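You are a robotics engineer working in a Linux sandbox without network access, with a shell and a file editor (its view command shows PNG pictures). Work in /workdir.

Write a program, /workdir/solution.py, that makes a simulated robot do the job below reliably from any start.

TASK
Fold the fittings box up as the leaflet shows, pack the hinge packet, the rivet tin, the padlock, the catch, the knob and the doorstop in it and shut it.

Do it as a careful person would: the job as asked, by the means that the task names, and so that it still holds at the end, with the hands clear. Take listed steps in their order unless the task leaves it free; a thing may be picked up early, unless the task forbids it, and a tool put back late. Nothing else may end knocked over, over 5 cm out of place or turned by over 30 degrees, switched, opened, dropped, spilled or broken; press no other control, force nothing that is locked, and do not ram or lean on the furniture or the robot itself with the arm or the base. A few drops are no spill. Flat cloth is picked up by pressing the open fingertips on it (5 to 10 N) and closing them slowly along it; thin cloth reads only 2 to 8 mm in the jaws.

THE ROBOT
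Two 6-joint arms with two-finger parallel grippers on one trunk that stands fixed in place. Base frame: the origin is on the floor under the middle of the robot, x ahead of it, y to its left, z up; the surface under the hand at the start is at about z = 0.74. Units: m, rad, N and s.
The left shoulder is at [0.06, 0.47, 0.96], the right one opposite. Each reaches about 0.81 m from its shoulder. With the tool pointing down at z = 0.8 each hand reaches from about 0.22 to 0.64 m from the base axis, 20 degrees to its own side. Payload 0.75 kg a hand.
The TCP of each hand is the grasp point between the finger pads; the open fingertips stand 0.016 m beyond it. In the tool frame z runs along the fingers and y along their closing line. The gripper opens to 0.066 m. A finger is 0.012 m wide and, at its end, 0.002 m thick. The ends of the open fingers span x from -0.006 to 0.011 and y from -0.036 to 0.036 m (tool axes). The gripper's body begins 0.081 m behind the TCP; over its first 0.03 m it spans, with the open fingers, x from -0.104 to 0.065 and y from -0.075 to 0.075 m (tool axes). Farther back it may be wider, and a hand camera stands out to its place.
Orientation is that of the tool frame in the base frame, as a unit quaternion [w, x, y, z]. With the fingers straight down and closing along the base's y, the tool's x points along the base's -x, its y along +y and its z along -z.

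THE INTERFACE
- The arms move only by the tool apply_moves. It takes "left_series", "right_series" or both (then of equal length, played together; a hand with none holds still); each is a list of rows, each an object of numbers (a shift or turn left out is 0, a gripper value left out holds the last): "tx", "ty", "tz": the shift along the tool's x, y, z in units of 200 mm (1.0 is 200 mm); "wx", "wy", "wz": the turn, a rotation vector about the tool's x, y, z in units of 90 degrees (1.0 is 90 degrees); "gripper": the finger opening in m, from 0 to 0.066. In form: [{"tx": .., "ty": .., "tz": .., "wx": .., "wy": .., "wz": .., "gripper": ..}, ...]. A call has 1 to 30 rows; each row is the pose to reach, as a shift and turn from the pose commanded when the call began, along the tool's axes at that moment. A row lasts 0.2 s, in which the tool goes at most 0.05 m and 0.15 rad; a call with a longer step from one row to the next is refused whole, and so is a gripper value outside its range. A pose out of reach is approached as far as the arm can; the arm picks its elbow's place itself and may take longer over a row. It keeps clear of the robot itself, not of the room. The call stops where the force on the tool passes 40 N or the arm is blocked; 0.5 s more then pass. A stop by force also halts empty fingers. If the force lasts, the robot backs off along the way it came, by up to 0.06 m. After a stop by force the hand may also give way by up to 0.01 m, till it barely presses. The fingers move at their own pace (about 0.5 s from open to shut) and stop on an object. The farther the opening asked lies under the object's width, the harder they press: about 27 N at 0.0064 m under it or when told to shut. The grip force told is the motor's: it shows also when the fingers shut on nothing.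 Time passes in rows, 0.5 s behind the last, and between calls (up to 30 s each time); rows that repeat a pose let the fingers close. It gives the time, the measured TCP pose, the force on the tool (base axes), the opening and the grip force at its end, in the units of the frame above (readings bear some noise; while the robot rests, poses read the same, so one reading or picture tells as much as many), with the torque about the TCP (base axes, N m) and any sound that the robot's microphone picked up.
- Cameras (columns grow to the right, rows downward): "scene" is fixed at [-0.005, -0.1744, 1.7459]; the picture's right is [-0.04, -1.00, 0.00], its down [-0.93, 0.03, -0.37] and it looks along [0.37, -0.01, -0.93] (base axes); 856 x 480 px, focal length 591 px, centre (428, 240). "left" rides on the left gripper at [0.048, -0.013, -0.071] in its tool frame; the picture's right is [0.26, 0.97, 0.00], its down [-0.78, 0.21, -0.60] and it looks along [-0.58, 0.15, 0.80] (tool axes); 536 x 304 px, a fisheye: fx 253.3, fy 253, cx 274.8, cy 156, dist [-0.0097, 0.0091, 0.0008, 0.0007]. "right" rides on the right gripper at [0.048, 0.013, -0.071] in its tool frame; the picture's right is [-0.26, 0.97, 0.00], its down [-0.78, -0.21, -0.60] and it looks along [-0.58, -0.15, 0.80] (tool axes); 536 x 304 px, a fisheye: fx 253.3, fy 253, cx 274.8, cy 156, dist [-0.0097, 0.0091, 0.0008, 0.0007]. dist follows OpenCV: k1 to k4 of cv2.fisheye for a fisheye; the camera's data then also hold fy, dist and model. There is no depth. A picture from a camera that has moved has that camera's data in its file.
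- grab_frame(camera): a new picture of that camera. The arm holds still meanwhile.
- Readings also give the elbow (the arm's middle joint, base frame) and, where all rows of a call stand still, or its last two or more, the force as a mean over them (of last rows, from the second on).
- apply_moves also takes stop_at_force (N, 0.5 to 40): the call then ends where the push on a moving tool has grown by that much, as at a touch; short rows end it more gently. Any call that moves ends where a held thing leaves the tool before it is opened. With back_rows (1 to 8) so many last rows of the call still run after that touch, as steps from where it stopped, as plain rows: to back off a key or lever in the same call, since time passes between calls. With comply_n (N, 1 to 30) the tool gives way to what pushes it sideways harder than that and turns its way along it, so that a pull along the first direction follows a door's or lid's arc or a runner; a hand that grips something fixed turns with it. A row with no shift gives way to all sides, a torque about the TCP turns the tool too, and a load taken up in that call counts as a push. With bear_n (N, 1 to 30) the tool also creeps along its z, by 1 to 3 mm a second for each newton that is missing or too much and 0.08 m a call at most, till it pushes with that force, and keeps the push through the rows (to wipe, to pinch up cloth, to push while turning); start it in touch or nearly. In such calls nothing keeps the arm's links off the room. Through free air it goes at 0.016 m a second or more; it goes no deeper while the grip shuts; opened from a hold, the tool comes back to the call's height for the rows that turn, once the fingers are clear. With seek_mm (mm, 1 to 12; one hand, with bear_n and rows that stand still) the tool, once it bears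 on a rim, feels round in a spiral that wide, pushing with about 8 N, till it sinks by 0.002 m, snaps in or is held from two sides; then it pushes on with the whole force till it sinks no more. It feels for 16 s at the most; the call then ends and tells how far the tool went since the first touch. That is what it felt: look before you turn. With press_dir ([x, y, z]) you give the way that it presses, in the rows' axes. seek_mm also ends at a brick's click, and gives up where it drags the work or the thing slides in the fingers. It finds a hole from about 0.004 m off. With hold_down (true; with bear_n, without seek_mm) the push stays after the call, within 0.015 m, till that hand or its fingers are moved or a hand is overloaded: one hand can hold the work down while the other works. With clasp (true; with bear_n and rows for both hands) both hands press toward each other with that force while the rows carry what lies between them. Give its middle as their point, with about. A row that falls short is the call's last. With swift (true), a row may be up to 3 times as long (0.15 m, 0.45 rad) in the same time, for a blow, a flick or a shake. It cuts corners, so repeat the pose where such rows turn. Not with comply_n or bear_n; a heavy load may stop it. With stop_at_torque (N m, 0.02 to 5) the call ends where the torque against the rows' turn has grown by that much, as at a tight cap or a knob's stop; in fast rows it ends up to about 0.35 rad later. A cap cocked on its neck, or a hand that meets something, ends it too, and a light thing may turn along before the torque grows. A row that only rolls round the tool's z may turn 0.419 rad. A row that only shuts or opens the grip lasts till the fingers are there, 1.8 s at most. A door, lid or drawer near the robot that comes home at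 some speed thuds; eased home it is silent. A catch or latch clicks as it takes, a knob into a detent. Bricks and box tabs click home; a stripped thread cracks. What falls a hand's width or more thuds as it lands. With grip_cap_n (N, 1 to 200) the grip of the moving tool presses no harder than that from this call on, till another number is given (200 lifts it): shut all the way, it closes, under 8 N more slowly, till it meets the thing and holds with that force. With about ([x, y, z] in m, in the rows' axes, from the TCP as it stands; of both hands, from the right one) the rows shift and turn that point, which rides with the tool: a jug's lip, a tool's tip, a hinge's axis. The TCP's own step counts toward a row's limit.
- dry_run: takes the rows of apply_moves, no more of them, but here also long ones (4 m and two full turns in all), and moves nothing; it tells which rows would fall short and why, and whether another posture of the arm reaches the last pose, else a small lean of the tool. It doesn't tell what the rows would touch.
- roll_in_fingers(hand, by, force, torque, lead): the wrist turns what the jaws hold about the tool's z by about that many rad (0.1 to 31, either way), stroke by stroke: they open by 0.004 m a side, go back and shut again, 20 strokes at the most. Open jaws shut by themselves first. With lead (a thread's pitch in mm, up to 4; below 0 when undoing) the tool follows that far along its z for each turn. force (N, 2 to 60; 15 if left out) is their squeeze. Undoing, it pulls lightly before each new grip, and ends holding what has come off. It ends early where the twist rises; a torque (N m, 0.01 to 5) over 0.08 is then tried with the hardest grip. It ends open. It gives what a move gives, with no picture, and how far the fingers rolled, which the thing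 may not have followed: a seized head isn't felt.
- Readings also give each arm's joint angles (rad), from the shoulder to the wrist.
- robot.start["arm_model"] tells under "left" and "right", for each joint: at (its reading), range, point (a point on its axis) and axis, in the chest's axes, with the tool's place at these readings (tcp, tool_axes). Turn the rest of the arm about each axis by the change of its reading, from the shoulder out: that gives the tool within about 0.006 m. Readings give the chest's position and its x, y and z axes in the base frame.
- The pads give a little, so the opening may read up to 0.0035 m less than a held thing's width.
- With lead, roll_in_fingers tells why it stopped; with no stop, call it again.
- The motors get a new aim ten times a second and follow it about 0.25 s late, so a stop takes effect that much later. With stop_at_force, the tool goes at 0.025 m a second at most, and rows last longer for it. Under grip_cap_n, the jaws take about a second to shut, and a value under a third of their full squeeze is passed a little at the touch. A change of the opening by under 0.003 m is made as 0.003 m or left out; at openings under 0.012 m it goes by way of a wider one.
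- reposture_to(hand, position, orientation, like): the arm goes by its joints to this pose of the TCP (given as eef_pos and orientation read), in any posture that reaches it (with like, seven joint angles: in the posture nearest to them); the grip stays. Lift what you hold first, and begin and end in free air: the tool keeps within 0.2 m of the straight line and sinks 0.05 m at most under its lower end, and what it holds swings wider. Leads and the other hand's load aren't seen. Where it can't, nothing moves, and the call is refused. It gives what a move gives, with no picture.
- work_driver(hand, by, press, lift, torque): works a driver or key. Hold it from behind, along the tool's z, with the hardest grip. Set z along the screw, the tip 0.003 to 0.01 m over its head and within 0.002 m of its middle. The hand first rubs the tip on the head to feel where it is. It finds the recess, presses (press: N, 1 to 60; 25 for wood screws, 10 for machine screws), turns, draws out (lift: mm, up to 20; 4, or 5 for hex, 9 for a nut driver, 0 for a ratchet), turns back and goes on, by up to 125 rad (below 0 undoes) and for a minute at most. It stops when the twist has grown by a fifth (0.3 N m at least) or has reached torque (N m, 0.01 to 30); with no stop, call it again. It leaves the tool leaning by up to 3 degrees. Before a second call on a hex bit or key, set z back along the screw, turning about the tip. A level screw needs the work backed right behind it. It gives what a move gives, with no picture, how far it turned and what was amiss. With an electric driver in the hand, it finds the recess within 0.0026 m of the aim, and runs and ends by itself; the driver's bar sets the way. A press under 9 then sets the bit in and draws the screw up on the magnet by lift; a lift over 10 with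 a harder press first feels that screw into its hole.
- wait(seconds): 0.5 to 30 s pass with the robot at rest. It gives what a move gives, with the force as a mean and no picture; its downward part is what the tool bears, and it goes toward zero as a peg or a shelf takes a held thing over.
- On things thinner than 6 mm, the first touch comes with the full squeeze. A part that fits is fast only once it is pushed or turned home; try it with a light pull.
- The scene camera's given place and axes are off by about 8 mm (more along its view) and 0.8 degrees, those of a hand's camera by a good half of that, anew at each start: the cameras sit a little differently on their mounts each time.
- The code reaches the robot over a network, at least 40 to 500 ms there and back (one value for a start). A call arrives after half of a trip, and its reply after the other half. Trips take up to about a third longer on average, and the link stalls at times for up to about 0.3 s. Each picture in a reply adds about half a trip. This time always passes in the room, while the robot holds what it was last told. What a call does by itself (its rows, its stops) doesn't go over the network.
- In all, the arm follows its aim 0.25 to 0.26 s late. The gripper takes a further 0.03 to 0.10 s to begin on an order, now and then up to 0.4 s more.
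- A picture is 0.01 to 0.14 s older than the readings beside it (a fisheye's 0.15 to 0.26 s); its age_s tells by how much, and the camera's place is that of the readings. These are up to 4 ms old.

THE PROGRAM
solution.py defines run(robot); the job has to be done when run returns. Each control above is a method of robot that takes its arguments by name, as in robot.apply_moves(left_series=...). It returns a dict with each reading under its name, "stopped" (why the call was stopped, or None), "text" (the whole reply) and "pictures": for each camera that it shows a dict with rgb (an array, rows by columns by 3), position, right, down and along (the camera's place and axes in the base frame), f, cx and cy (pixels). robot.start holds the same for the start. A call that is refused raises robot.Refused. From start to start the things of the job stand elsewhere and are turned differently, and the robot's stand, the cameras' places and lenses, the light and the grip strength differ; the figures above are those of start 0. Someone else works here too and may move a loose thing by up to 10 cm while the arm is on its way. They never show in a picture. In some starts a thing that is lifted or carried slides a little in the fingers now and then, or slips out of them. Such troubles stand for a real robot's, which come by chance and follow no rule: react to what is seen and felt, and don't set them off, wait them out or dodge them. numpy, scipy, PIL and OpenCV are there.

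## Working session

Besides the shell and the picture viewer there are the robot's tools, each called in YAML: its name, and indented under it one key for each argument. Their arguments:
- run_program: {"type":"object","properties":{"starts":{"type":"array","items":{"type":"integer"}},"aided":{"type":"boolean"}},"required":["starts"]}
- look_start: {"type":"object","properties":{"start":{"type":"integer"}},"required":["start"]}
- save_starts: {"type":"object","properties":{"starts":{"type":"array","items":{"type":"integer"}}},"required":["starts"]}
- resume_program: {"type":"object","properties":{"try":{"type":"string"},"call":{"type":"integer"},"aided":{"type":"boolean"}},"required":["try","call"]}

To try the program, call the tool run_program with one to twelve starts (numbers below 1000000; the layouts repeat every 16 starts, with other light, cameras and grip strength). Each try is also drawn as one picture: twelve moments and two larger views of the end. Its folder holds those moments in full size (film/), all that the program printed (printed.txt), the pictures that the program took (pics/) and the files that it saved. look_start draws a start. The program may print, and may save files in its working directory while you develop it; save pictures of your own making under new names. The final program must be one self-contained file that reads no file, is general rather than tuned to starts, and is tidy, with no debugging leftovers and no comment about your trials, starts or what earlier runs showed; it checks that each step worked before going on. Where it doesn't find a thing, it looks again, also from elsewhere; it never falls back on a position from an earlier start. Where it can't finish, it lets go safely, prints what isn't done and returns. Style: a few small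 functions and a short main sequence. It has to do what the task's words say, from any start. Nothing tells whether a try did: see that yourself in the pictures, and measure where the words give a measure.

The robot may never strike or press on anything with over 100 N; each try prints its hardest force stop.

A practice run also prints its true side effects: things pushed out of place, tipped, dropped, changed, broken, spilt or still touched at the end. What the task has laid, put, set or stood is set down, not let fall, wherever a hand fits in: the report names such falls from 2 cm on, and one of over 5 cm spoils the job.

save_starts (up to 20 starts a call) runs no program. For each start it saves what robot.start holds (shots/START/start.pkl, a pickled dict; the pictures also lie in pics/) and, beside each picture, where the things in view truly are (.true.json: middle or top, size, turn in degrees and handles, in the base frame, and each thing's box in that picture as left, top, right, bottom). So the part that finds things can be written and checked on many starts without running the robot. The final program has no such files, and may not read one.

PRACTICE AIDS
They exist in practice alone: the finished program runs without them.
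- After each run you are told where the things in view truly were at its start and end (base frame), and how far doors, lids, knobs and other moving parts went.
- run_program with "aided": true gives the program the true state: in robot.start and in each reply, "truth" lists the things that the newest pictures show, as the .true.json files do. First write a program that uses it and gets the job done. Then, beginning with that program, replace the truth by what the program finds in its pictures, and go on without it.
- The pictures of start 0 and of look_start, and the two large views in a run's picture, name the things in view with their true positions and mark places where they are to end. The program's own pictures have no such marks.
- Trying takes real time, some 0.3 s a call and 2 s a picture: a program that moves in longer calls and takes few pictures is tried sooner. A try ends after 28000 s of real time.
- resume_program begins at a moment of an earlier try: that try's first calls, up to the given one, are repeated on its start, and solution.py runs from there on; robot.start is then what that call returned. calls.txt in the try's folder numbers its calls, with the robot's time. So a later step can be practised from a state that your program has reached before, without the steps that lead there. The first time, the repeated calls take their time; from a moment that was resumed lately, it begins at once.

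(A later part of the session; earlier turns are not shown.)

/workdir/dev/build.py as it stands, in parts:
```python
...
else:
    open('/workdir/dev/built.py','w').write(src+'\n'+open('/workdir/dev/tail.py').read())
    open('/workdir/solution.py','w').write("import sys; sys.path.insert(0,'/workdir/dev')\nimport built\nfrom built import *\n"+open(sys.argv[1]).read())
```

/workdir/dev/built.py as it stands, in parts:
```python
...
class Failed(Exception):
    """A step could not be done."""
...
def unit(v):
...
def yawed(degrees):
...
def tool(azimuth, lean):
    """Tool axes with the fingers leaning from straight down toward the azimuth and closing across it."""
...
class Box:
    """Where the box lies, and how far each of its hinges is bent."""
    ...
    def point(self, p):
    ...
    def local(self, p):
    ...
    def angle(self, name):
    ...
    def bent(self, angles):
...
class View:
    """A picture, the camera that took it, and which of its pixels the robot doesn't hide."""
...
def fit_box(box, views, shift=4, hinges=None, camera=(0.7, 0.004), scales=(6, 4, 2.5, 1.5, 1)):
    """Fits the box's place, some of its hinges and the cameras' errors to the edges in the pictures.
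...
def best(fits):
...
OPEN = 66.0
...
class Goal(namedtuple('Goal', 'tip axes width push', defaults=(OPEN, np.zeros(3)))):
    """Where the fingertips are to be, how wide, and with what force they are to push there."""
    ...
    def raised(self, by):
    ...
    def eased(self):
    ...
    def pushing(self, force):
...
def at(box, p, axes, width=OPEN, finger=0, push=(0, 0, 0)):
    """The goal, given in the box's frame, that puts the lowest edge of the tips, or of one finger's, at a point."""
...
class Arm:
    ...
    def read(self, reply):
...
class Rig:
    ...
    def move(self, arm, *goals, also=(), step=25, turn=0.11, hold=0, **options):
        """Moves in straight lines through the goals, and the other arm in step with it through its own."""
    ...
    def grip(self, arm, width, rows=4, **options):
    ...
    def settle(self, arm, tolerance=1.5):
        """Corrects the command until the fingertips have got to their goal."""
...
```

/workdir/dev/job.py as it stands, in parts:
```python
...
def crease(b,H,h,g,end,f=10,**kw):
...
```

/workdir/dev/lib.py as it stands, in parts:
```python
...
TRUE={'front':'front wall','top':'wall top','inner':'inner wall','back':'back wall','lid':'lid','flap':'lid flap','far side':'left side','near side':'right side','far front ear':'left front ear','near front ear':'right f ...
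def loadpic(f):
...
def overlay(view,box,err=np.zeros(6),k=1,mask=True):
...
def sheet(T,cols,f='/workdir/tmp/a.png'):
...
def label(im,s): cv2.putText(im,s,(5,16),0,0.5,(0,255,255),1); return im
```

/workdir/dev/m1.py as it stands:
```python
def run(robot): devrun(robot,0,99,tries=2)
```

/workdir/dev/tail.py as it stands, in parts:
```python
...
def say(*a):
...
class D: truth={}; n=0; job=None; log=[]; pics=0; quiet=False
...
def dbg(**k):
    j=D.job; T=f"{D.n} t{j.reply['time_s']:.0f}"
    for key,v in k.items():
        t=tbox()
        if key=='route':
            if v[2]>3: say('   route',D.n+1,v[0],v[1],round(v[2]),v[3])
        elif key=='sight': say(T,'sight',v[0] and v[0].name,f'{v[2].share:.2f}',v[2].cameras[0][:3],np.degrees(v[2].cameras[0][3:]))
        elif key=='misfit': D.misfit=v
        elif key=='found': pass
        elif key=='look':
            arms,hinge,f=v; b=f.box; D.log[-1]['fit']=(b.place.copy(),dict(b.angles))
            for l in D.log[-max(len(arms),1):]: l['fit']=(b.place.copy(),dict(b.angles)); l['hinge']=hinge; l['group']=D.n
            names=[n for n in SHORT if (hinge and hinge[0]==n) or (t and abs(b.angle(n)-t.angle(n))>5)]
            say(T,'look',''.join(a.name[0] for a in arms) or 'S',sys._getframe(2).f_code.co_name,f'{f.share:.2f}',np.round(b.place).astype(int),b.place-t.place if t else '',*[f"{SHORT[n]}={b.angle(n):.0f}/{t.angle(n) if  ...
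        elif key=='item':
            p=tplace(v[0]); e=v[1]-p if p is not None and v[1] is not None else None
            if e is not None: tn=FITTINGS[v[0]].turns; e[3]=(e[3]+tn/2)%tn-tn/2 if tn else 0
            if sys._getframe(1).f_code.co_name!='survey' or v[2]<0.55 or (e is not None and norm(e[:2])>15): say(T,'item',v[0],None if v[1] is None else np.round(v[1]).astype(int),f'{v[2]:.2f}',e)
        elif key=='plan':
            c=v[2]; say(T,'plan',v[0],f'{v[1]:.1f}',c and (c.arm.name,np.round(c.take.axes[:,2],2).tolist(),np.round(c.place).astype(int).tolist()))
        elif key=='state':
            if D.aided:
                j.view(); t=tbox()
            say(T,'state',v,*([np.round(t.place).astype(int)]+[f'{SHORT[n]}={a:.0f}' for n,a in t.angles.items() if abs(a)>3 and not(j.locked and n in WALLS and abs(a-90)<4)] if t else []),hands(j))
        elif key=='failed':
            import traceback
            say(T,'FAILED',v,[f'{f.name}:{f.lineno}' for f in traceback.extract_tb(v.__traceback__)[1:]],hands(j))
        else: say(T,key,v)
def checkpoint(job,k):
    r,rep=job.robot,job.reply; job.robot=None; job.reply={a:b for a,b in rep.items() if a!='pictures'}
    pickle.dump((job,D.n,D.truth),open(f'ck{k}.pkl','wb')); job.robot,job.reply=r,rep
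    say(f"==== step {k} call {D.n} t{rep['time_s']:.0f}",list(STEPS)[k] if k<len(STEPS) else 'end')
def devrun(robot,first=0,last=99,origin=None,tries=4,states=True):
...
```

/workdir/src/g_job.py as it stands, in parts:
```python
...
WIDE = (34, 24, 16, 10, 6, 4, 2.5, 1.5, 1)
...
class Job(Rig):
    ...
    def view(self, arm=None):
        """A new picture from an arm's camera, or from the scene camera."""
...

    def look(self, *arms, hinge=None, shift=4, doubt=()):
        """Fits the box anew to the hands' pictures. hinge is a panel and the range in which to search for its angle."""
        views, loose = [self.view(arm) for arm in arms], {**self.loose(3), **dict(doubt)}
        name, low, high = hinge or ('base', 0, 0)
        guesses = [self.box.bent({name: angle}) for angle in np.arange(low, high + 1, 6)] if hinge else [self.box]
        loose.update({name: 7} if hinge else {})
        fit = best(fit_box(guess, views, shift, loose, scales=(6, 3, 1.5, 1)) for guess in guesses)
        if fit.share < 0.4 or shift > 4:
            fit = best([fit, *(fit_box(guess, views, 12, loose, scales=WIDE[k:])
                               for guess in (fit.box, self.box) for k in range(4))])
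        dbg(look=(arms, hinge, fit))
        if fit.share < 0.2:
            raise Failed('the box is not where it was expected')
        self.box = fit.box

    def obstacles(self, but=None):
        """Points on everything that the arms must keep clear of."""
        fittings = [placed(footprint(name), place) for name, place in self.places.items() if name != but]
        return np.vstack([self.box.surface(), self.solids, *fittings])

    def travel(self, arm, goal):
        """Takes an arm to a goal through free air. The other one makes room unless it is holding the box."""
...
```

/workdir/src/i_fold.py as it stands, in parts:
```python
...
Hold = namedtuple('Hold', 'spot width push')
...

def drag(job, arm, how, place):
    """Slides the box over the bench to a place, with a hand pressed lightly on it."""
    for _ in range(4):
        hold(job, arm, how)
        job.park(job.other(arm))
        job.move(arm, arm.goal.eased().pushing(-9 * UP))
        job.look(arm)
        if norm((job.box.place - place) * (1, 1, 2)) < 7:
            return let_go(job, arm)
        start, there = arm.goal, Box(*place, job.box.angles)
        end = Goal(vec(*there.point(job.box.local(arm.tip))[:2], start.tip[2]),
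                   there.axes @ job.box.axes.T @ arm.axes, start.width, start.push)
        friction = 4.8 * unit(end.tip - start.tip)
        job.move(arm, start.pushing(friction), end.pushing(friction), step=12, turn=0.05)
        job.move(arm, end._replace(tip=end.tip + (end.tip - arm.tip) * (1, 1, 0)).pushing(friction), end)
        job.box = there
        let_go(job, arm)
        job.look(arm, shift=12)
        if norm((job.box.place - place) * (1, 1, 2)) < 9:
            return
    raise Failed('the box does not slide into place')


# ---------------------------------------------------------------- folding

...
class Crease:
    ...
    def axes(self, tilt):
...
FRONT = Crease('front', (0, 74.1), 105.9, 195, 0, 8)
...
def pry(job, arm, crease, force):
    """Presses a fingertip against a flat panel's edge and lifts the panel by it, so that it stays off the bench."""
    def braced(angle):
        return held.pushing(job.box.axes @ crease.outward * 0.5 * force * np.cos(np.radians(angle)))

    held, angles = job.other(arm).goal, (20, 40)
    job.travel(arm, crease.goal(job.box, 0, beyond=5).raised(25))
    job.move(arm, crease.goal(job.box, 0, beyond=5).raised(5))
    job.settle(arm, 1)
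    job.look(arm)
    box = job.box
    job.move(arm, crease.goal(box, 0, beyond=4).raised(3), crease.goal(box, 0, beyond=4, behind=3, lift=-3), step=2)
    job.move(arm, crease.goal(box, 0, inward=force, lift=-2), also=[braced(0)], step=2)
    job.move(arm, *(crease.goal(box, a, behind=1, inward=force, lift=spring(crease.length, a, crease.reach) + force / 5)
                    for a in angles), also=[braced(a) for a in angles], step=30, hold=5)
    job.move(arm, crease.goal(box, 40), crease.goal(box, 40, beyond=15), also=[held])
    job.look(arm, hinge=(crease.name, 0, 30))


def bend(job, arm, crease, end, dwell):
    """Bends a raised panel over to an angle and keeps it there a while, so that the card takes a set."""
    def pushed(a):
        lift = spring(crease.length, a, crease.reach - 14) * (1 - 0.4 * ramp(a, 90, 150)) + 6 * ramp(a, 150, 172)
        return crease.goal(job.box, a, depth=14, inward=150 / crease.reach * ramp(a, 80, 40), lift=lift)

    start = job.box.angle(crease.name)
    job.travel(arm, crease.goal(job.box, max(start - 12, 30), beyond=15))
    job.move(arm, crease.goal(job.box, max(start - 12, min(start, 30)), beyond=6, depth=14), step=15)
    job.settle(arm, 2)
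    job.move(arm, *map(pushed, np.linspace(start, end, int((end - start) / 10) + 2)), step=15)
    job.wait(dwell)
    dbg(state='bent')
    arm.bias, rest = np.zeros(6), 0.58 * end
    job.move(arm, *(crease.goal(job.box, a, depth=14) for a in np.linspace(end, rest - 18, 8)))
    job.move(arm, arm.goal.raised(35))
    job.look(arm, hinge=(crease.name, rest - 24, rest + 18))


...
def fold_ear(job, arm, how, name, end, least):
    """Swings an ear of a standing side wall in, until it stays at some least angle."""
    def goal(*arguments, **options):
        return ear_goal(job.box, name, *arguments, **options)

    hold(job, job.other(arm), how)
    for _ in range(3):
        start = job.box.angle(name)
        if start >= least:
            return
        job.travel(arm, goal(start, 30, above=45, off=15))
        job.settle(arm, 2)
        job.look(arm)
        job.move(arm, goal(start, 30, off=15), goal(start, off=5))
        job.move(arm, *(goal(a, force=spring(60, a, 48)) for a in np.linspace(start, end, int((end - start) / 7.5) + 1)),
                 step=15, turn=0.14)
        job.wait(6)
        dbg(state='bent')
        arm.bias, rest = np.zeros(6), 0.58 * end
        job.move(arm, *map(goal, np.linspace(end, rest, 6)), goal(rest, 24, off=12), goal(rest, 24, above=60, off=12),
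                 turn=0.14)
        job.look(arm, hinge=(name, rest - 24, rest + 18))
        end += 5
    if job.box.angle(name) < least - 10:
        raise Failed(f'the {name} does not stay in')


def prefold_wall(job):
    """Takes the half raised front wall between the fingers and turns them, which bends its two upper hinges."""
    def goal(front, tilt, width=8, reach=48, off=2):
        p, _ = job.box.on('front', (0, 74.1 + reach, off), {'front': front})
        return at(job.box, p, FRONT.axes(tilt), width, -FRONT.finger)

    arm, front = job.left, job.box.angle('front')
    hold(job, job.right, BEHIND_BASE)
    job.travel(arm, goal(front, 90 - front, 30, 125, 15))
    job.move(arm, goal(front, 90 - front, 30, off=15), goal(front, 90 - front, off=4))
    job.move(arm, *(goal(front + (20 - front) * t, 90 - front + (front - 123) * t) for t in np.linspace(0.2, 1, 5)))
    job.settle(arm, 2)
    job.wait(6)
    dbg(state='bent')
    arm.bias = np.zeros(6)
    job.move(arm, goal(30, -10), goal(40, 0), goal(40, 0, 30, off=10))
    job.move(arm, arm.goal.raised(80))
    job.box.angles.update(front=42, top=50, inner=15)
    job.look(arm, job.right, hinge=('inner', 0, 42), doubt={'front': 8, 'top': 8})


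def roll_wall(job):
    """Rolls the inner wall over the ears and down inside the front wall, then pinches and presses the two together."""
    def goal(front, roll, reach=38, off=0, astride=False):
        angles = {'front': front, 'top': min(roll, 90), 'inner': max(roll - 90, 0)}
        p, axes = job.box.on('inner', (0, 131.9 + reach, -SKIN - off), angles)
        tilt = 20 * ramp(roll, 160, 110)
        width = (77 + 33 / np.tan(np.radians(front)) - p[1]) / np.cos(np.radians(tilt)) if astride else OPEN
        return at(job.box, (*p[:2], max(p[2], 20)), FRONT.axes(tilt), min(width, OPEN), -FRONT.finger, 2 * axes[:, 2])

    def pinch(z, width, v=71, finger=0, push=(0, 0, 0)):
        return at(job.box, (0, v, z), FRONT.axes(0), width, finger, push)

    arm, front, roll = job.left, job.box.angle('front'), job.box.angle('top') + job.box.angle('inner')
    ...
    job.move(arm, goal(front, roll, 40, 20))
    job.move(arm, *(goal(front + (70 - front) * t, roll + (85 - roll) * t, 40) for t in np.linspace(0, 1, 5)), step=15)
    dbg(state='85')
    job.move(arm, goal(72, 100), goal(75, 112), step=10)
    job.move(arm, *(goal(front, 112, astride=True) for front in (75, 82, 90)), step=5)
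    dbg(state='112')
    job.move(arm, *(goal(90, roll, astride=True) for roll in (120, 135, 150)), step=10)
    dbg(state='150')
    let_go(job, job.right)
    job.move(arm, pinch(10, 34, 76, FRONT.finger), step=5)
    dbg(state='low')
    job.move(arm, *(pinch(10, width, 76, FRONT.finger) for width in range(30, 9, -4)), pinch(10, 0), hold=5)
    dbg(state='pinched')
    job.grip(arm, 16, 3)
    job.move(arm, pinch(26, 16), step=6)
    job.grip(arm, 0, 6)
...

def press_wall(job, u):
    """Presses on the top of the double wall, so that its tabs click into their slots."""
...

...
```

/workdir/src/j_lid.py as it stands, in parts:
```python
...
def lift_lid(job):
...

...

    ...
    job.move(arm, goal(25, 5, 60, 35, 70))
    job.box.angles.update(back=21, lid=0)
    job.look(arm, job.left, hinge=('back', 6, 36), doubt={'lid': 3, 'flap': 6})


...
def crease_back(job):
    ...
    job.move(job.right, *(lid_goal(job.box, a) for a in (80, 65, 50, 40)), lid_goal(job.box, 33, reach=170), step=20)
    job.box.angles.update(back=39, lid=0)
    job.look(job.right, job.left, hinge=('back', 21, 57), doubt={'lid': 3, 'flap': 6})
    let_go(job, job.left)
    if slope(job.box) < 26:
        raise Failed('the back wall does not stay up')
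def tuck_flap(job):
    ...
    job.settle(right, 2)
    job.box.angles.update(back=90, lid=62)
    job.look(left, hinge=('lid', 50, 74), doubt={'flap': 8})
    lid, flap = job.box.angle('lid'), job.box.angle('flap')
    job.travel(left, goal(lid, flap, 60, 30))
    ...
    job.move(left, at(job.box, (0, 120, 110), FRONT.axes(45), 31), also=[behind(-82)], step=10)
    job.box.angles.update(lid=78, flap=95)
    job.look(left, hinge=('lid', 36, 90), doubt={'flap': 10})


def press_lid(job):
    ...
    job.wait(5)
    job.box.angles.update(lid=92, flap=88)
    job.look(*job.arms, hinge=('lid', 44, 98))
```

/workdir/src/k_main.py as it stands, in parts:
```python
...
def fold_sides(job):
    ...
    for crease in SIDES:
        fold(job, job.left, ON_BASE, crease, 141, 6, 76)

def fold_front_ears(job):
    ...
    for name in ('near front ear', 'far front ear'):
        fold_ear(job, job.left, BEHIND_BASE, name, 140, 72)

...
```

```bash
cd /workdir; cut -c1-190 runs/061_start3/log.txt
```

```text
==== step 0 call 0 t0 finding the box
3 t8 item catch [299 302 740 120] 0.87 [-5.  15.5  0.  -7. ]
3 t8 look S calibrate 0.52 [413  61  -5] [-17.9  14.5  -0.4]
4 t8 sight None 0.55 [ -4.1   1.2 -11. ] [-0.2  0.1 -0. ]
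6 t15 sight left 0.55 [-9.  11.4 -9.5] [ 1.  -1.1  1.9]
8 t20 sight left 0.53 [ 4.1 -2.5  3.7] [0.5 2.  1.3]
10 t26 sight left 0.56 [-0.1 -1.5  1.2] [ 0.2 -0.2  0.2]
13 t39 sight left 0.53 [-0.1  6.1 -0.5] [ 0.7 -0.3 -0.6]
17 t54 sight right 0.54 [-7.6 -4.4 -0.8] [1.5 1.7 2.3]
19 t58 sight right 0.52 [ 4.9 -5.1 -1.9] [ 1.5 -0.8 -0.7]
21 t64 sight right 0.56 [-0.7  0.7  0.7] [-0.2 -0.   0.1]
23 t71 sight right 0.56 [-1.4  0.5 -1.4] [-0.2  0.1 -0.1]
26 t80 look S calibrate 0.54 [427  47  -6] [-4.5  1.1 -0.6]
==== step 1 call 26 t80 making room
26 t80 plan catch 24.0 ('left', [0.0, 0.0, -1.0], [328, 358, 740, 135])
31 t89 item catch [300 286 740 306] 0.79 [-3.5  0.   0.  -1. ]
31 t89 plan catch 23.8 ('left', [0.0, 0.0, -1.0], [328, 358, 740, 315])
36 t94 item catch [302 284 740 306] 0.76 [-1.5 -2.   0.  -1. ]
39 t98 held ('catch', 18.0)
48 t111 plan doorstop 24.0 ('left', [0.0, 0.0, -1.0], [452, 352, 740, 0])
52 t115 item doorstop [466 294 740   0] 0.98 [-2.5 -0.5  0.   0. ]
57 t122 held ('doorstop', 28.8)
70 t144 look r hold 0.59 [428  48  -6] [-3.4  2.  -0.7]
76 t149 look r drag 0.51 [426  48  -6] [-4.9  0.9 -0.5]
80 t154 look r drag 0.54 [416  69  -3] [-4.3  1.2 -0.2]
82 t156 look r hold 0.57 [416  70  -3] [-3.9  1.5 -0.4]
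88 t162 look r drag 0.47 [415  69  -3] [-5.9 -0.2 -0.4]
92 t166 look r drag 0.55 [410  74  -2] [-4.8  1.  -0.4]
95 t175 look S calibrate 0.54 [410  74  -2] [-4.7  0.9 -0.4]
96 t175 sight None 0.54 [-3.1  0.2 -2. ] [ 0.1 -0.1  0. ]
99 t186 sight left 0.54 [-0.3  1.5 -0.3] [ 0.2  0.1 -0.3]
102 t196 sight left 0.52 [-1.4  0.4 -2.3] [-0.4 -0.2  0.1]
104 t200 sight left 0.56 [ 0.8 -0.6  1.1] [0.  0.1 0. ]
107 t210 sight left 0.54 [ 1.2 -1.2  1.5] [ 0.3 -0.2  0. ]
112 t228 sight right 0.57 [-0.7 -0.5 -1.4] [0.3 0.2 0.2]
115 t238 sight right 0.60 [-0.7  0.1 -0.8] [-0.2 -0.1 -0. ]
117 t242 sight right 0.55 [-0.   0.1 -0. ] [-0.1 -0.  -0. ]
119 t248 sight right 0.56 [-0.7  0.1  1.5] [ 0.3  0.2 -0.1]
121 t255 look S calibrate 0.54 [411  74  -2] [-3.6  0.5 -0.3]
==== step 2 call 121 t255 the side walls
123 t263 look r hold 0.59 [412  74  -2] [-3.1  1.1 -0.4]
130 t270 look r drag 0.50 [411  72  -2] [-3.5 -0.7 -0.3]
133 t273 look r hold 0.58 [411  74  -2] [-3.6  1.  -0.4]
142 t286 look l pry 0.51 [411  71  -2] [-2.7 -2.  -0.3]
147 t292 look l pry 0.52 [411  72  -1] [-2.1 -2.6 -0.2] fs=14/15
153 t307 state bent [412  74  -1] fs=138 ffe=-8 fbe=-8 l[54 12 35]e[0 3 0]w30 r[-6 -2  6]e[-5  0  0]w66
157 t311 look l bend 0.41 [409  71  -1] [-2.8 -2.5  0.3] fs=79/81
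163 t321 look l pry 0.58 [409  72  -1] [-2.6 -2.1 -0.2]
168 t327 look l pry 0.56 [410  71  -1] [-2.4 -0.9  0.2] ns=6/6
174 t332 look l pry 0.58 [410  70  -1] [-2.3 -2.   0.2] fs=75/81
179 t339 look l pry 0.53 [411  70  -1] [-2.4 -0.8  0.2] fs=74/81 ns=28/29
185 t353 state bent [414  70  -1] fs=81 ns=132 l[-59  10  41]e[ 0 -1  8]w30 r[-6 -1  6]e[-3 -3  0]w66
189 t357 look l bend 0.47 [412  70  -1] [-2.  -0.1 -0.1] ns=76/77
196 t372 state bent [416  67  -2] fs=81 ns=136 nfe=-3 nbe=-3 l[-54  13  40]e[ 3  0 10]w30 r[-5  0  7]e[ 0 -5  1]w66
200 t376 look l bend 0.47 [413  67  -2] [-3.5 -0.3 -0.4] ns=96/81
==== step 3 call 200 t376 the front ears
205 t387 look r hold 0.42 [413  69  -3] [-4.6  0.2 -0.2] ns=86/81
211 t393 look r drag 0.30 [415  69  -2] [-3.5  0.5  0.6] ns=87/81
215 t398 look r drag 0.42 [390  39  -1] [-5.9 -0.5 -0.5] ns=89/80
217 t401 look r hold 0.42 [391  41  -2] [-4.6  1.6 -0.8]
224 t411 look l fold_ear 0.46 [392  39  -1] [-3.6  0.1 -0.5]
227 t424 state bent [396  39  -1] fs=80 ns=80 nfe=142 l[-75  27  29]e[-1 -4  3]w12 r[ -6 -51   6]e[-1 -1 -1]w66
230 t428 look l fold_ear 0.40 [392  39  -2] [-4.3 -0.3 -0.7] nfe=69/83
233 t431 look l fold_ear 0.36 [392  37  -2] [-4.2 -1.8 -0.9] nfe=69/83
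236 t443 state bent [396  39  -1] fs=80 ns=74 nfe=149 l[-84  23  29]e[-3 -4  2]w12 r[ -6 -51   6]e[-1 -1  0]w66
239 t447 look l fold_ear 0.37 [392  38  -2] [-3.8 -0.5 -0.6] ns=68/74 nfe=91/89
242 t454 look l fold_ear 0.49 [396  40  -1] [-0.3  0.6 -0.3]
245 t468 state bent [396  39  -1] fs=74 ns=74 ffe=140 nfe=89 l[72 29 30]e[ 1 -2  4]w12 r[ -6 -52   6]e[-1 -1 -1]w66
248 t472 look l fold_ear 0.41 [394  40  -1] [-1.7  0.6 -0.5] ffe=87/82
==== step 4 call 248 t472 the front wall
251 t479 look r drag 0.34 [393  40  -2] [-3.1  0.9 -0.5]
254 t483 look r hold 0.43 [394  41  -1] [-2.1  2.5 -0.2]
263 t494 look l pry 0.53 [394  40  -2] [-2.4  1.1 -0.7]
268 t501 look l pry 0.48 [393  39  -1] [-3.5  0.1 -0.5] F=1/0
272 t504 look l pry 0.53 [392  40  -2] [-3.7  1.  -0.8]
277 t511 look l pry 0.47 [392  39  -2] [-3.8  0.3 -0.6] F=1/1
281 t515 look l pry 0.53 [393  40  -2] [-3.4  1.  -0.8]
286 t521 look l pry 0.46 [392  40  -2] [-3.7  1.7  0.1] F=8/8
292 t526 look l pry 0.48 [395  39  -2] [-1.4  1.3  0. ]
297 t533 look l pry 0.43 [392  40  -2] [-3.5  1.8 -0. ] F=17/16 fs=66/72
302 t548 state bent [397  38  -2] F=92 T=6 I=6 fs=72 ns=74 ffe=95 nfe=89 l[  1  34 109]e[ 1 -3  2]w66 r[ -4 -48   6]e[-2  0 -1]w66
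306 t551 look l bend 0.40 [394  38  -2] [-2.7  0.4 -0.1] F=52/51
313 t570 state bent [396  38  -2] F=16 T=86 I=11 fs=72 ns=74 ffe=82 nfe=89 l[  0 124  21]e[-2  3 -2]w8 r[ -3 -48   6]e[-2  0 -1]w66
318 t574 look lr prefold_wall 0.34 [393  39  -2] [-3.4  0.8  0.4] I=-0/2
==== step 5 call 318 t574 locking the front wall
321 t583 state 85 [396  38  -2] F=74 T=71 I=6 fs=72 ns=74 ffe=94 nfe=93 l[ 2 77 66]e[ 2 -5  7]w66 r[ -3 -49   6]e[-2  0 -1]w66
324 t587 state 112 [396  38  -2] F=87 T=88 I=10 fs=72 ns=74 ffe=120 nfe=122 l[ 5 54 43]e[ 4 -1 11]w49 r[ -3 -49   5]e[-2  0 -1]w66
326 t588 state 150 [397  38  -2] F=87 T=86 I=13 fs=72 ns=74 ffe=120 nfe=122 l[ 5 54 48]e[ 5 -9 28]w46 r[ -4 -49   5]e[-1  0 -1]w66
329 t592 state low [406  28  -2] F=87 T=83 I=17 fs=72 ns=92 ffe=120 nfe=121 l[ 5 55 49]e[ 15 -15  39]w44 r[-12 -38  30]e[-1  1 -1]w66
331 t600 state pinched [406  28  -2] F=87 T=82 I=18 fs=72 ns=92 ffe=118 nfe=119 l[ 6 62 51]e[ 15 -19  41]w30 r[-13 -38  32]e[-1  1  0]w66
   !! 333 left hand out of reach, approached as far as the arm can: row 1 (row 1: the arm can't take that pose from this posture; short by 0.0 m and 0.087 rad)
333 t602 FAILED a pose was out of reach ['lock_front:1556', 'roll_wall:1369', 'grip:783', 'move:780', 'play:765'] l[ 6 82 58]e[0 0 0]w16 r[-14 -18  32]e[0 0 0]w66
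340 t619 item hinge packet [357 479 740  30] 0.18 [ 55. 836.   0.  13.]
340 t619 look S attempt 0.48 [396 -29  -3] [-8.2  2.4 -0.1] fs=75/81
342 t626 look r hold 0.43 [399 -30  -4] [-4.6  1.1 -0.8] I=0/7
348 t638 state 85 [404 -31  -3] F=48 T=51 I=7 fs=81 ns=81 ffe=82 nfe=89 l[ 0 80 71]e[-1 -2 11]w66 r[ -6 -52   5]e[-1 -1 -1]w66
351 t641 state 112 [404 -31  -3] F=73 T=46 I=7 fs=81 ns=81 ffe=86 nfe=89 l[11 62 43]e[10  7 10]w47 r[ -6 -52   5]e[-1 -1 -1]w66
353 t643 state 150 [404 -31  -3] F=72 T=40 I=5 fs=81 ns=81 ffe=85 nfe=89 l[13 70 31]e[13  7 11]w30 r[ -6 -52   5]e[-1 -1 -1]w66
356 t646 state low [400 -55  -2] F=58 T=43 I=5 fs=80 ns=81 ffe=82 nfe=89 l[12 81 25]e[ 7 -3 14]w34 r[ -3 -26  33]e[0 1 2]w66
358 t654 state pinched [398 -53  -4] F=66 T=28 fs=79 ns=81 ffe=83 nfe=89 l[10 88 29]e[ 6 -6 18]w8 r[ -1 -28  34]e[-1  1  3]w66
364 t662 state slid [399 -72  -4] F=17 T=69 I=5 fs=79 ns=81 ffe=82 nfe=88 l[  7 119  17]e[6 6 0]w8 r[-3 -9 35]e[-1  1  4]w66
370 t674 look l press_wall 0.29 [396 -42  -4] [-2.6 31.5  0.1] F=113/34 T=93/50 I=89/5 ns=88/81
377 t684 look l press_wall 0.21 [395 -33  -3] [-1.3 38.2 -0.1] F=107/34 T=93/44 I=89/5 ffe=75/82
384 t694 look l press_wall 0.31 [389 -37  -2] [-8.4 32.4  0.6] F=91/34 T=92/41 I=89/5 nfe=82/88
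390 t703 state clicks 0 [396 -69  -3] F=34 T=41 I=5 fs=79 ns=81 ffe=82 nfe=88 l[-60  97  88]e[0 2 7]w20
391 t703 FAILED the tabs do not click ['lock_front:1562'] l[-60  97  88]e[0 2 7]w20
```

```bash
cd /workdir && grep -v sight runs/061_start0/log.txt | cut -c1-170
```

```text
==== step 0 call 0 t0 finding the box
3 t9 item catch [314 191 740 111] 0.86 [15.5 -1.   0.  -1. ]
3 t9 look S calibrate 0.60 [ 409 -167  -22] [17.8 -1.3 -0.7]
28 t91 look S calibrate 0.60 [ 394 -170  -21] [ 2.7 -3.9  0.2]
==== step 1 call 28 t91 making room
28 t91 plan hinge packet 23.7 ('right', [0.0, 0.0, -1.0], [525, -475, 740, 45])
33 t101 item hinge packet [ 308 -533  740   62] 0.94 [ 2.5 -1.   0.   0. ]
38 t108 held ('hinge packet', 24.299999999999997)
48 t122 plan padlock 21.5 ('right', [0.0, 0.0, -1.0], [625, -472, 740, 180])
51 t128 item padlock [ 410 -460  740  194] 0.81 [ 3.8 -1.2  0.   1. ]
55 t134 held ('padlock', 33.300000000000004)
65 t148 plan catch 23.6 ('left', [0.0, 0.0, -1.0], [305, 380, 740, 90])
71 t160 item catch [296 190 740 111] 0.88 [-2. -2.  0. -1.]
74 t165 held ('catch', 17.9)
82 t177 plan knob 23.9 ('left', [0.0, 0.0, -1.0], [525, 338, 740, 45])
85 t181 item knob [392 179 740   0] 0.91 [ 0.5 -1.   0.   0. ]
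88 t186 held ('knob', 28.2)
98 t200 plan doorstop 20.0 ('left', [0.53, 0.0, -0.85], [640, 145, 740, 0])
101 t204 item doorstop [576 174 740   0] 0.95 [0.  0.5 0.  0. ]
103 t208 held ('doorstop', 29.1)
117 t234 look r hold 0.56 [ 395 -165  -21] [ 3.5 -1.7  0.3]
123 t240 look r drag 0.46 [ 394 -165  -20] [ 2.9 -2.3  0.5]
127 t248 look r drag 0.58 [429  61 -14] [ 1.6 -2.  -0.2]
129 t250 look r hold 0.58 [430  61 -14] [ 3.3 -1.9  0. ]
135 t256 look r drag 0.40 [433  59 -13] [ 5.9 -4.   0.7]
139 t261 look r drag 0.57 [422  72 -11] [ 1.5 -2.7 -0.3]
141 t263 look r hold 0.58 [424  73 -11] [ 2.9 -2.2 -0.2]
147 t269 look r drag 0.41 [426  71 -11] [ 4.6 -4.4  0.3]
151 t274 look r drag 0.55 [417  74 -11] [ 0.3 -2.6 -0.6]
153 t276 look r hold 0.58 [420  75 -10] [ 3.3 -1.8 -0.3]
159 t283 look r drag 0.40 [420  72 -11] [ 3.3 -5.1 -0.5]
163 t288 look r drag 0.56 [417  78 -10] [ 2.1 -2.8 -0.6]
163 t288 FAILED the box does not slide into place ['make_room:1531', 'drag:1188'] r[ 6 -5 28]e[ 2 -1 -3]w66
167 t298 look S attempt 0.62 [416  77  -9] [ 0.6 -3.6 -0.3]
169 t307 look r hold 0.58 [418  79  -9] [ 3.4 -1.8 -0.3]
175 t313 look r drag 0.40 [418  77  -9] [ 3.  -4.  -0.1]
179 t318 look r drag 0.54 [422  73  -9] [ 1.3 -2.9 -0.5]
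181 t320 look r hold 0.58 [424  74  -9] [ 2.9 -2.3 -0.3]
187 t326 look r drag 0.41 [424  72  -9] [ 3.1 -4.4  0. ]
191 t330 look r drag 0.55 [420  75  -9] [ 2.5 -3.  -1. ]
193 t332 look r hold 0.58 [421  76  -8] [ 3.9 -1.6 -0.3]
199 t338 look r drag 0.41 [421  75  -8] [ 2.9 -4.2 -0.2]
203 t343 look r drag 0.55 [416  78  -8] [ 1.  -2.3  0. ]
205 t345 look r hold 0.58 [418  79  -8] [ 3.3 -1.4  0.3]
211 t351 look r drag 0.41 [417  74  -7] [ 3.2 -4.7  0.7]
215 t355 look r drag 0.55 [421  72  -7] [ 1.  -2.  -0.4]
215 t355 FAILED the box does not slide into place ['make_room:1531', 'drag:1188'] r[-6  2 29]e[-6  0 -2]w66
```

```bash
cd /workdir && nproc; free -g | head -2; ls -la --time-style=full-iso runs/061_start3/ck*.pkl runs/061_start0/ck*.pkl runs/061_start3/views.pkl| awk '{print $7,$9}'; cat > dev/views.py <<'E'
from lib import *
def load(run):
    d=glob.glob(f'/workdir/runs/{run}*')[0]; L=pickle.load(open(d+'/views.pkl','rb'))
    fs={int(f.split('/')[-1].split('_')[0]):f for f in glob.glob(d+'/pics/*.png')}
    fs=[f for n,f in sorted(fs.items()) if n]
    for l,f in zip(L,fs[-len(L):]): l['f']=f; assert l['cam'] in f,(l['n'],f)
    return L
def getview(l):
    v=View(loadpic(l['f'])); v.position,v.axes=l['position'],l['axes']; v.free=np.unpackbits(l['free'])[:v.free.size].reshape(v.free.shape); return v
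def tbox(l):
    T=l['truth']; t=T['fittings box']
    return Box(t['centre'][0]*1000,t['centre'][1]*1000,t['yaw']%360-180,{k:T[n]['now'] for k,n in TRUE.items() if n in T})
def tplace(l,k):
    t=l['truth'].get(k)
    if not t: return None
    c=np.array(t['centre'])*1000; c[2]=BENCH
    if k=='padlock': c=c-12*yawed(t['yaw'])[:,0]
    return vec(*c,t['yaw'])
if __name__=='__main__':
    L=load(sys.argv[1]); sel=sys.argv[2] if len(sys.argv)>2 else ':'
    L=eval(f'L[{sel}]') if ':' in sel else [l for l in L if l['n'] in eval(f'[{sel}]')]
    T=[]
    for l in L:
        v=getview(l); b=l.get('fit'); im=overlay(v,Box(*b[0],b[1]) if b and len(sys.argv)<5 else None,mask=False)
        if l['cam']=='scene': im=im[90:394,130:666].copy()
        T.append(label(im,f"{l['n']} {l['cam']} {l['caller']}"))
    sheet(T,int(sys.argv[3]) if len(sys.argv)>3 else 3)
E
python3 dev/views.py 061_start3 157,200,211,230,239,263,268,306,317,318,324,326
```

```text
2
               total        used        free      shared  buff/cache   available
Mem:               3           0           3           0           0           3
15:48:46.356464182 runs/061_start0/ck0.pkl
15:50:22.614737402 runs/061_start0/ck1.pkl
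15:48:46.746418311 runs/061_start3/ck0.pkl
15:50:14.954737078 runs/061_start3/ck1.pkl
15:53:39.234745695 runs/061_start3/ck2.pkl
15:56:34.766753098 runs/061_start3/ck3.pkl
15:58:59.234759192 runs/061_start3/ck4.pkl
16:01:57.614766715 runs/061_start3/ck5.pkl
16:05:11.290774884 runs/061_start3/views.pkl
```

View /workdir/tmp/a.png

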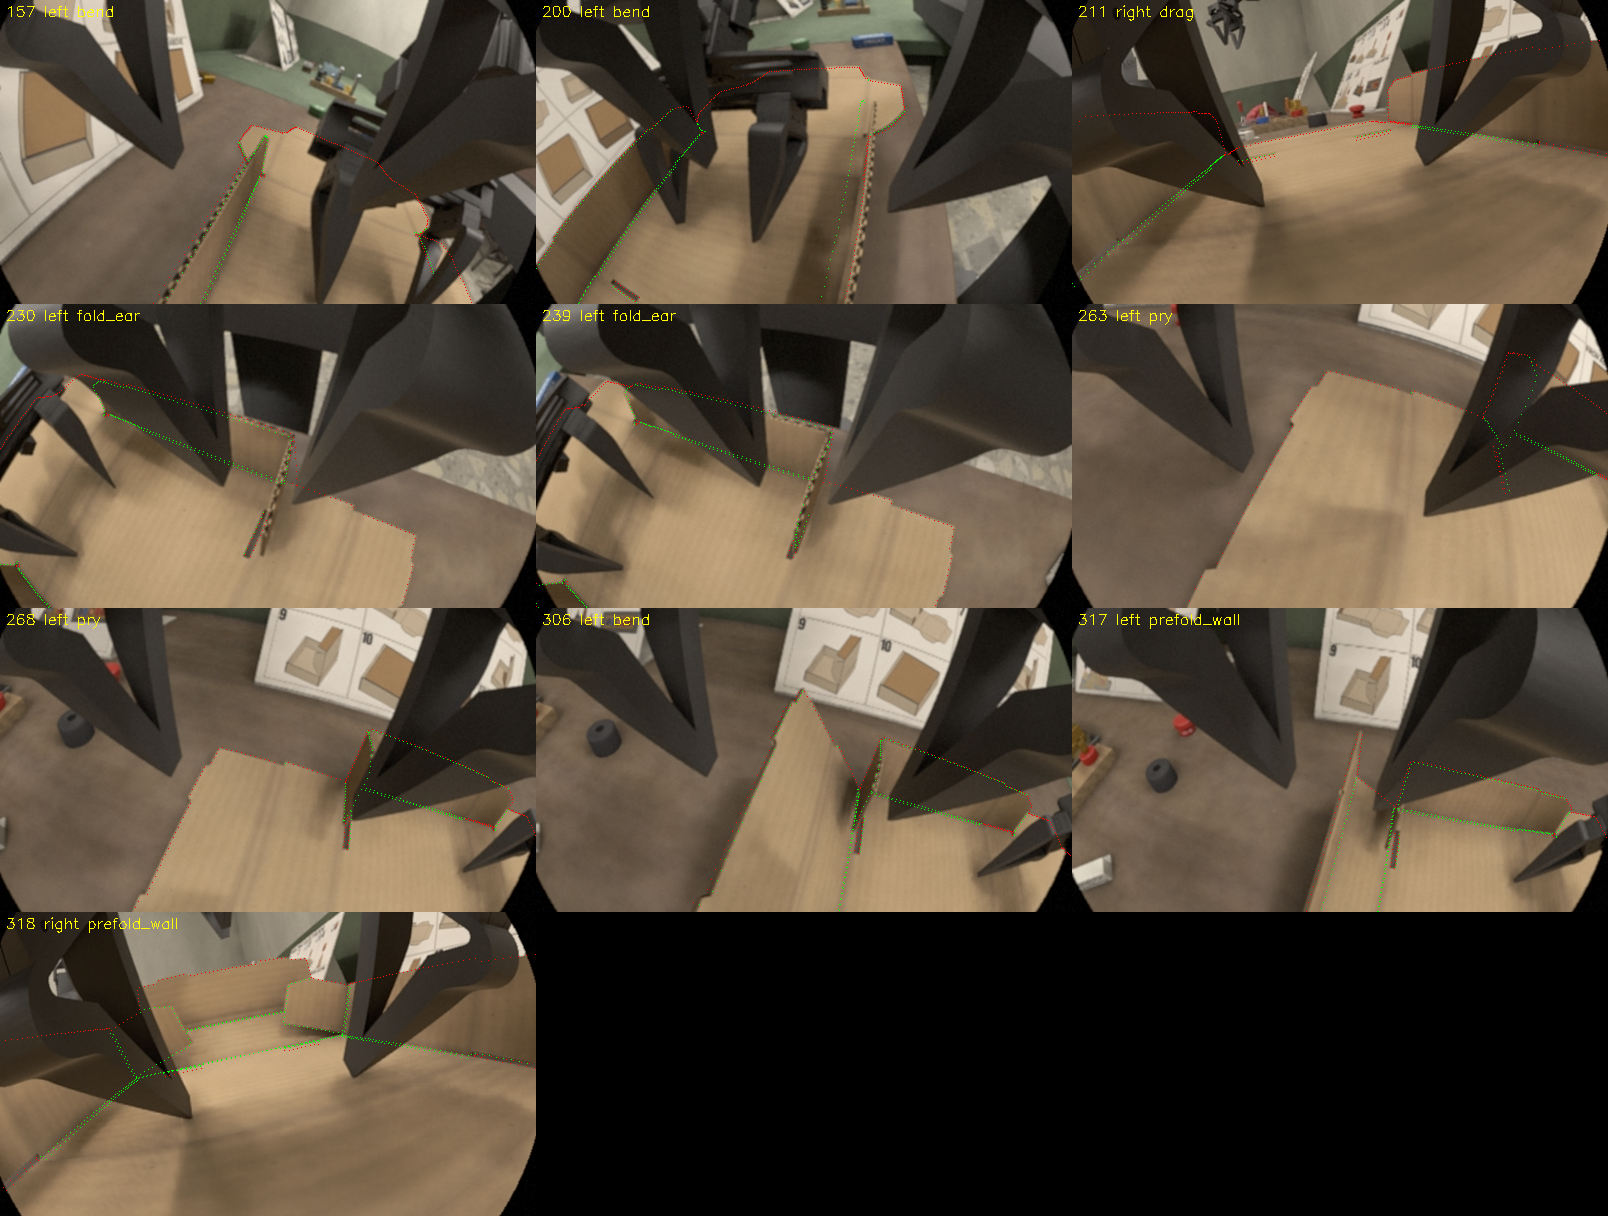

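```bash
cd /workdir && python3 - <<'E'
import re
s=open('src/g_job.py').read()
a=s.index('    def look('); b=s.index('    def obstacles(')
s=s[:a]+'''    def look(self, *arms, scan=(), shift=4):
        """Fits the box anew to the hands' pictures. scan gives the angles to try for hinges that have been moved."""
        views, scan = [self.view(arm) for arm in arms], dict(scan)
        guesses = [self.box.bent(dict(zip(scan, angles))) for angles in product(*scan.values())]
        loose = {**self.loose(3), **dict.fromkeys(scan, 7)}
        if len(guesses) > 3:
            rough = [fit_box(guess, views, shift, dict.fromkeys(scan, 7), scales=(6, 2.5)) for guess in guesses]
            guesses = [fit.box for fit in sorted(rough, key=lambda fit: -fit.score)[:3]]
        fit = best(fit_box(guess, views, shift, loose, scales=(6, 3, 1.5, 1)) for guess in guesses)
        if fit.share < 0.33 or shift > 4:
            fit = best([fit, *(fit_box(fit.box, views, 12, loose, scales=WIDE[k:]) for k in range(4))])
        dbg(look=(arms, scan, fit))
        if fit.share < 0.2:
            raise Failed('the box is not where it was expected')
        self.box = fit.box

'''+s[b:]
open('src/g_job.py','w').write(s)

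s=open('src/i_fold.py').read()
a=s.index('Hold = '); b=s.index('# ---------------------------------------------------------------- folding')
s=s[:a]+'''Hold = namedtuple('Hold', 'spot lean width push')
ON_BASE = Hold((0, -5, 3), 45, 40, (0, 0, -17))
BEHIND_BASE = Hold((0, -55, 3), 45, OPEN, (0, 0, -17))
ON_LID = {u: Hold((u, -178, 3), 45, 40, (0, 0, -17)) for u in (-30, 30)}
BY_LID_HINGE = Hold((0, -163, 3), 45, 40, (0, 0, -17))
ON_FRONT_WALL = Hold((0, 69, 55), 45, 40, (0, -3, -17))


def let_go(job, *arms):
    """Takes the hands off the box."""
    arms = [arm for arm in arms or job.arms if arm.holding]
    if arms:
        paths = [[arm.goal.eased(), arm.goal.raised(25)] for arm in arms]
        job.move(arms[0], *paths[0], also=paths[1] if paths[1:] else ())
    for arm in arms:
        arm.holding = None


def press(job, arm, how):
    """Sets a hand's fingertips on the box."""
    def goal():
        return at(job.box, how.spot, tool(-90 * arm.side, how.lean), how.width)

    job.travel(arm, goal().raised(35))
    job.look(arm)
    job.move(arm, goal().raised(6))
    job.settle(arm, 3)
    job.move(arm, goal(), goal().pushing(job.box.axes @ how.push), step=3)
    arm.holding = how


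def hold(job, arm, how):
    """Holds the box down with one hand."""
    if arm.holding != how:
        let_go(job)
        press(job, arm, how)


def drag(job, place):
    """Slides the box over the bench to a place, with both hands pressed lightly on it."""
    def miss():
        return norm((job.box.place - place) * (1.2, 0.8, 3))

    def path(arm):
        start = arm.goal
        goals = [Goal(stage.point(job.box.local(start.tip)), stage.axes @ job.box.axes.T @ start.axes, *start[2:])
                 for stage in (Box(*p) for p in np.linspace(job.box.place, place, 5))]
        return [goal.pushing(3.6 * unit(goals[-1].tip - start.tip)) for goal in goals]

    def finish(arm):
        end = arm.goal
        return [end._replace(tip=end.tip + (end.tip - arm.tip) * (1, 1, 0)), end.eased()]

    for tolerance in (10, 10, 13, 16):
        if miss() < tolerance:
            return
        let_go(job)
        front, flap = job.box.angle('front') > 5, job.box.angle('flap') > 5
        press(job, job.left, Hold((0, 10, 3), 15, 50, (0, 0, -8)) if front else Hold((0, 105, 3), 45, 50, (0, 0, -8)))
        press(job, job.right, Hold((0, -200, 3), 15 if flap else 40, 50, (0, 0, -8)))
        job.move(job.left, *path(job.left), also=path(job.right), step=12, turn=0.05)
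        dbg(state='dragged')
        job.move(job.left, *finish(job.left), also=finish(job.right))
        job.box = Box(*place, job.box.angles)
        let_go(job)
        job.look(*job.arms, shift=12)
    if miss() > 20:
        raise Failed('the box does not slide into place')


'''+s[b:]
s=s.replace('''    job.move(arm, crease.goal(box, 0, beyond=4).raised(3), crease.goal(box, 0, beyond=4, behind=3, lift=-3), step=2)
    job.move(arm, crease.goal(box, 0, inward=force, lift=-2), also=[braced(0)], step=2)
''','''    job.move(arm, crease.goal(box, 0, beyond=4).raised(3), crease.goal(box, 0, beyond=4, lift=-5), step=2)
    dbg(state='down')
    job.move(arm, crease.goal(box, 0, inward=force + 2, lift=-5), also=[braced(0)], step=2)
    dbg(state='in')
''')
s=s.replace('''step=30, hold=5)
''','''step=30, hold=5)
    dbg(state='pried')
''')
s=s.replace("job.look(arm, hinge=(crease.name, 0, 30))","job.look(arm, scan={crease.name: range(0, 31, 6)})")
s=s.replace("job.look(arm, hinge=(crease.name, rest - 24, rest + 18))","job.look(*job.arms, scan={crease.name: rest + np.arange(-28, 15, 7)})")
s=s.replace("job.look(arm, hinge=(name, rest - 24, rest + 18))","job.look(*job.arms, scan={name: rest + np.arange(-28, 15, 7)})")
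s=s.replace('''    job.box.angles.update(front=42, top=50, inner=15)
    job.look(arm, job.right, hinge=('inner', 0, 42), doubt={'front': 8, 'top': 8})
''','''    job.look(*job.arms, scan={'front': (35, 49), 'top': (50,), 'inner': (3, 18, 33)})
''')
a=s.index("    let_go(job, job.right)\n    job.move(arm, pinch(10, 34"); b=s.index('def press_wall')
s=s[:a]+'''    if norm(arm.tip - arm.goal.tip) < 20:
        let_go(job)
        job.move(arm, pinch(10, 34, 76, FRONT.finger), step=5)
        dbg(state='low')
        job.move(arm, *(pinch(10, width, 76, FRONT.finger) for width in range(30, 9, -4)), pinch(10, 0), hold=5)
        dbg(state='pinched')
        job.grip(arm, 16, 3)
        job.move(arm, pinch(26, 16), step=6)
        job.grip(arm, 0, 6)
        job.grip(arm, 0, grip_cap_n=8)
        job.move(arm, pinch(16, 0, push=(0, 0, -8)), hold=2, step=2)
        dbg(state='slid')
        job.move(arm, pinch(16, 30), hold=3, grip_cap_n=200)
    job.move(arm, arm.goal.raised(90))
    job.look(*job.arms, scan={'front': (35, 55, 75, 90), 'top': (50, 70, 90), 'inner': (10, 45, 85)})


'''+s[b:]
open('src/i_fold.py','w').write(s)

s=open('src/j_lid.py').read()
s=s.replace('''    job.box.angles.update(back=21, lid=0)
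    job.look(arm, job.left, hinge=('back', 6, 36), doubt={'lid': 3, 'flap': 6})
''','''    job.look(*job.arms, scan={'back': range(0, 37, 6), 'lid': (1,)})
''')
s=s.replace('''    job.box.angles.update(back=39, lid=0)
    job.look(job.right, job.left, hinge=('back', 21, 57), doubt={'lid': 3, 'flap': 6})
    let_go(job, job.left)
''','''    job.look(*job.arms, scan={'back': range(21, 58, 6), 'lid': (1,)})
    let_go(job)
''')
s=s.replace('''    job.box.angles.update(back=90, lid=62)
    job.look(left, hinge=('lid', 50, 74), doubt={'flap': 8})
''','''    job.look(left, scan={'back': (90,), 'lid': (54, 62, 70), 'flap': (50, 65)})
''')
s=s.replace('''    job.box.angles.update(lid=78, flap=95)
    job.look(left, hinge=('lid', 36, 90), doubt={'flap': 10})
''','''    job.look(left, scan={'lid': range(36, 91, 9), 'flap': (70, 95)})
''')
s=s.replace('''    job.box.angles.update(lid=92, flap=88)
    job.look(*job.arms, hinge=('lid', 44, 98))
''','''    job.look(*job.arms, scan={'lid': range(44, 99, 8), 'flap': (85,)})
''')
open('src/j_lid.py','w').write(s)

s=open('src/k_main.py').read()
s=re.sub(r'drag\(job, job\.\w+, \w+, ','drag(job, ',s)
s=s.replace("crease, 141, 6, 76)","crease, 160, 5, 86)").replace("name, 140, 72)","name, 133, 64)")
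s=s.replace('''    roll_wall(job)
    for u in (0, 50, -50):
''','''    roll_wall(job)
    if job.box.angle('top') + job.box.angle('inner') < 150:
        raise Failed('the inner wall does not go down')
    for u in (0, 50, -50):
''')
open('src/k_main.py','w').write(s)
t=open('dev/tail.py').read()
t=t.replace("(hinge and hinge[0]==n)","(hinge and n in hinge)").replace("""say(f"==== step {k} call {D.n} t{rep['time_s']:.0f}",""","""say(f"==== step {k} call {D.n} t{rep['time_s']:.0f} cpu{time.process_time():.0f}",time.strftime('%H:%M'),""")
open('dev/tail.py','w').write(t)
E
python3 dev/build.py dev/m1.py; python3 -c "import sys; sys.path.insert(0,'dev'); import built"
```

```text
(no output)
```

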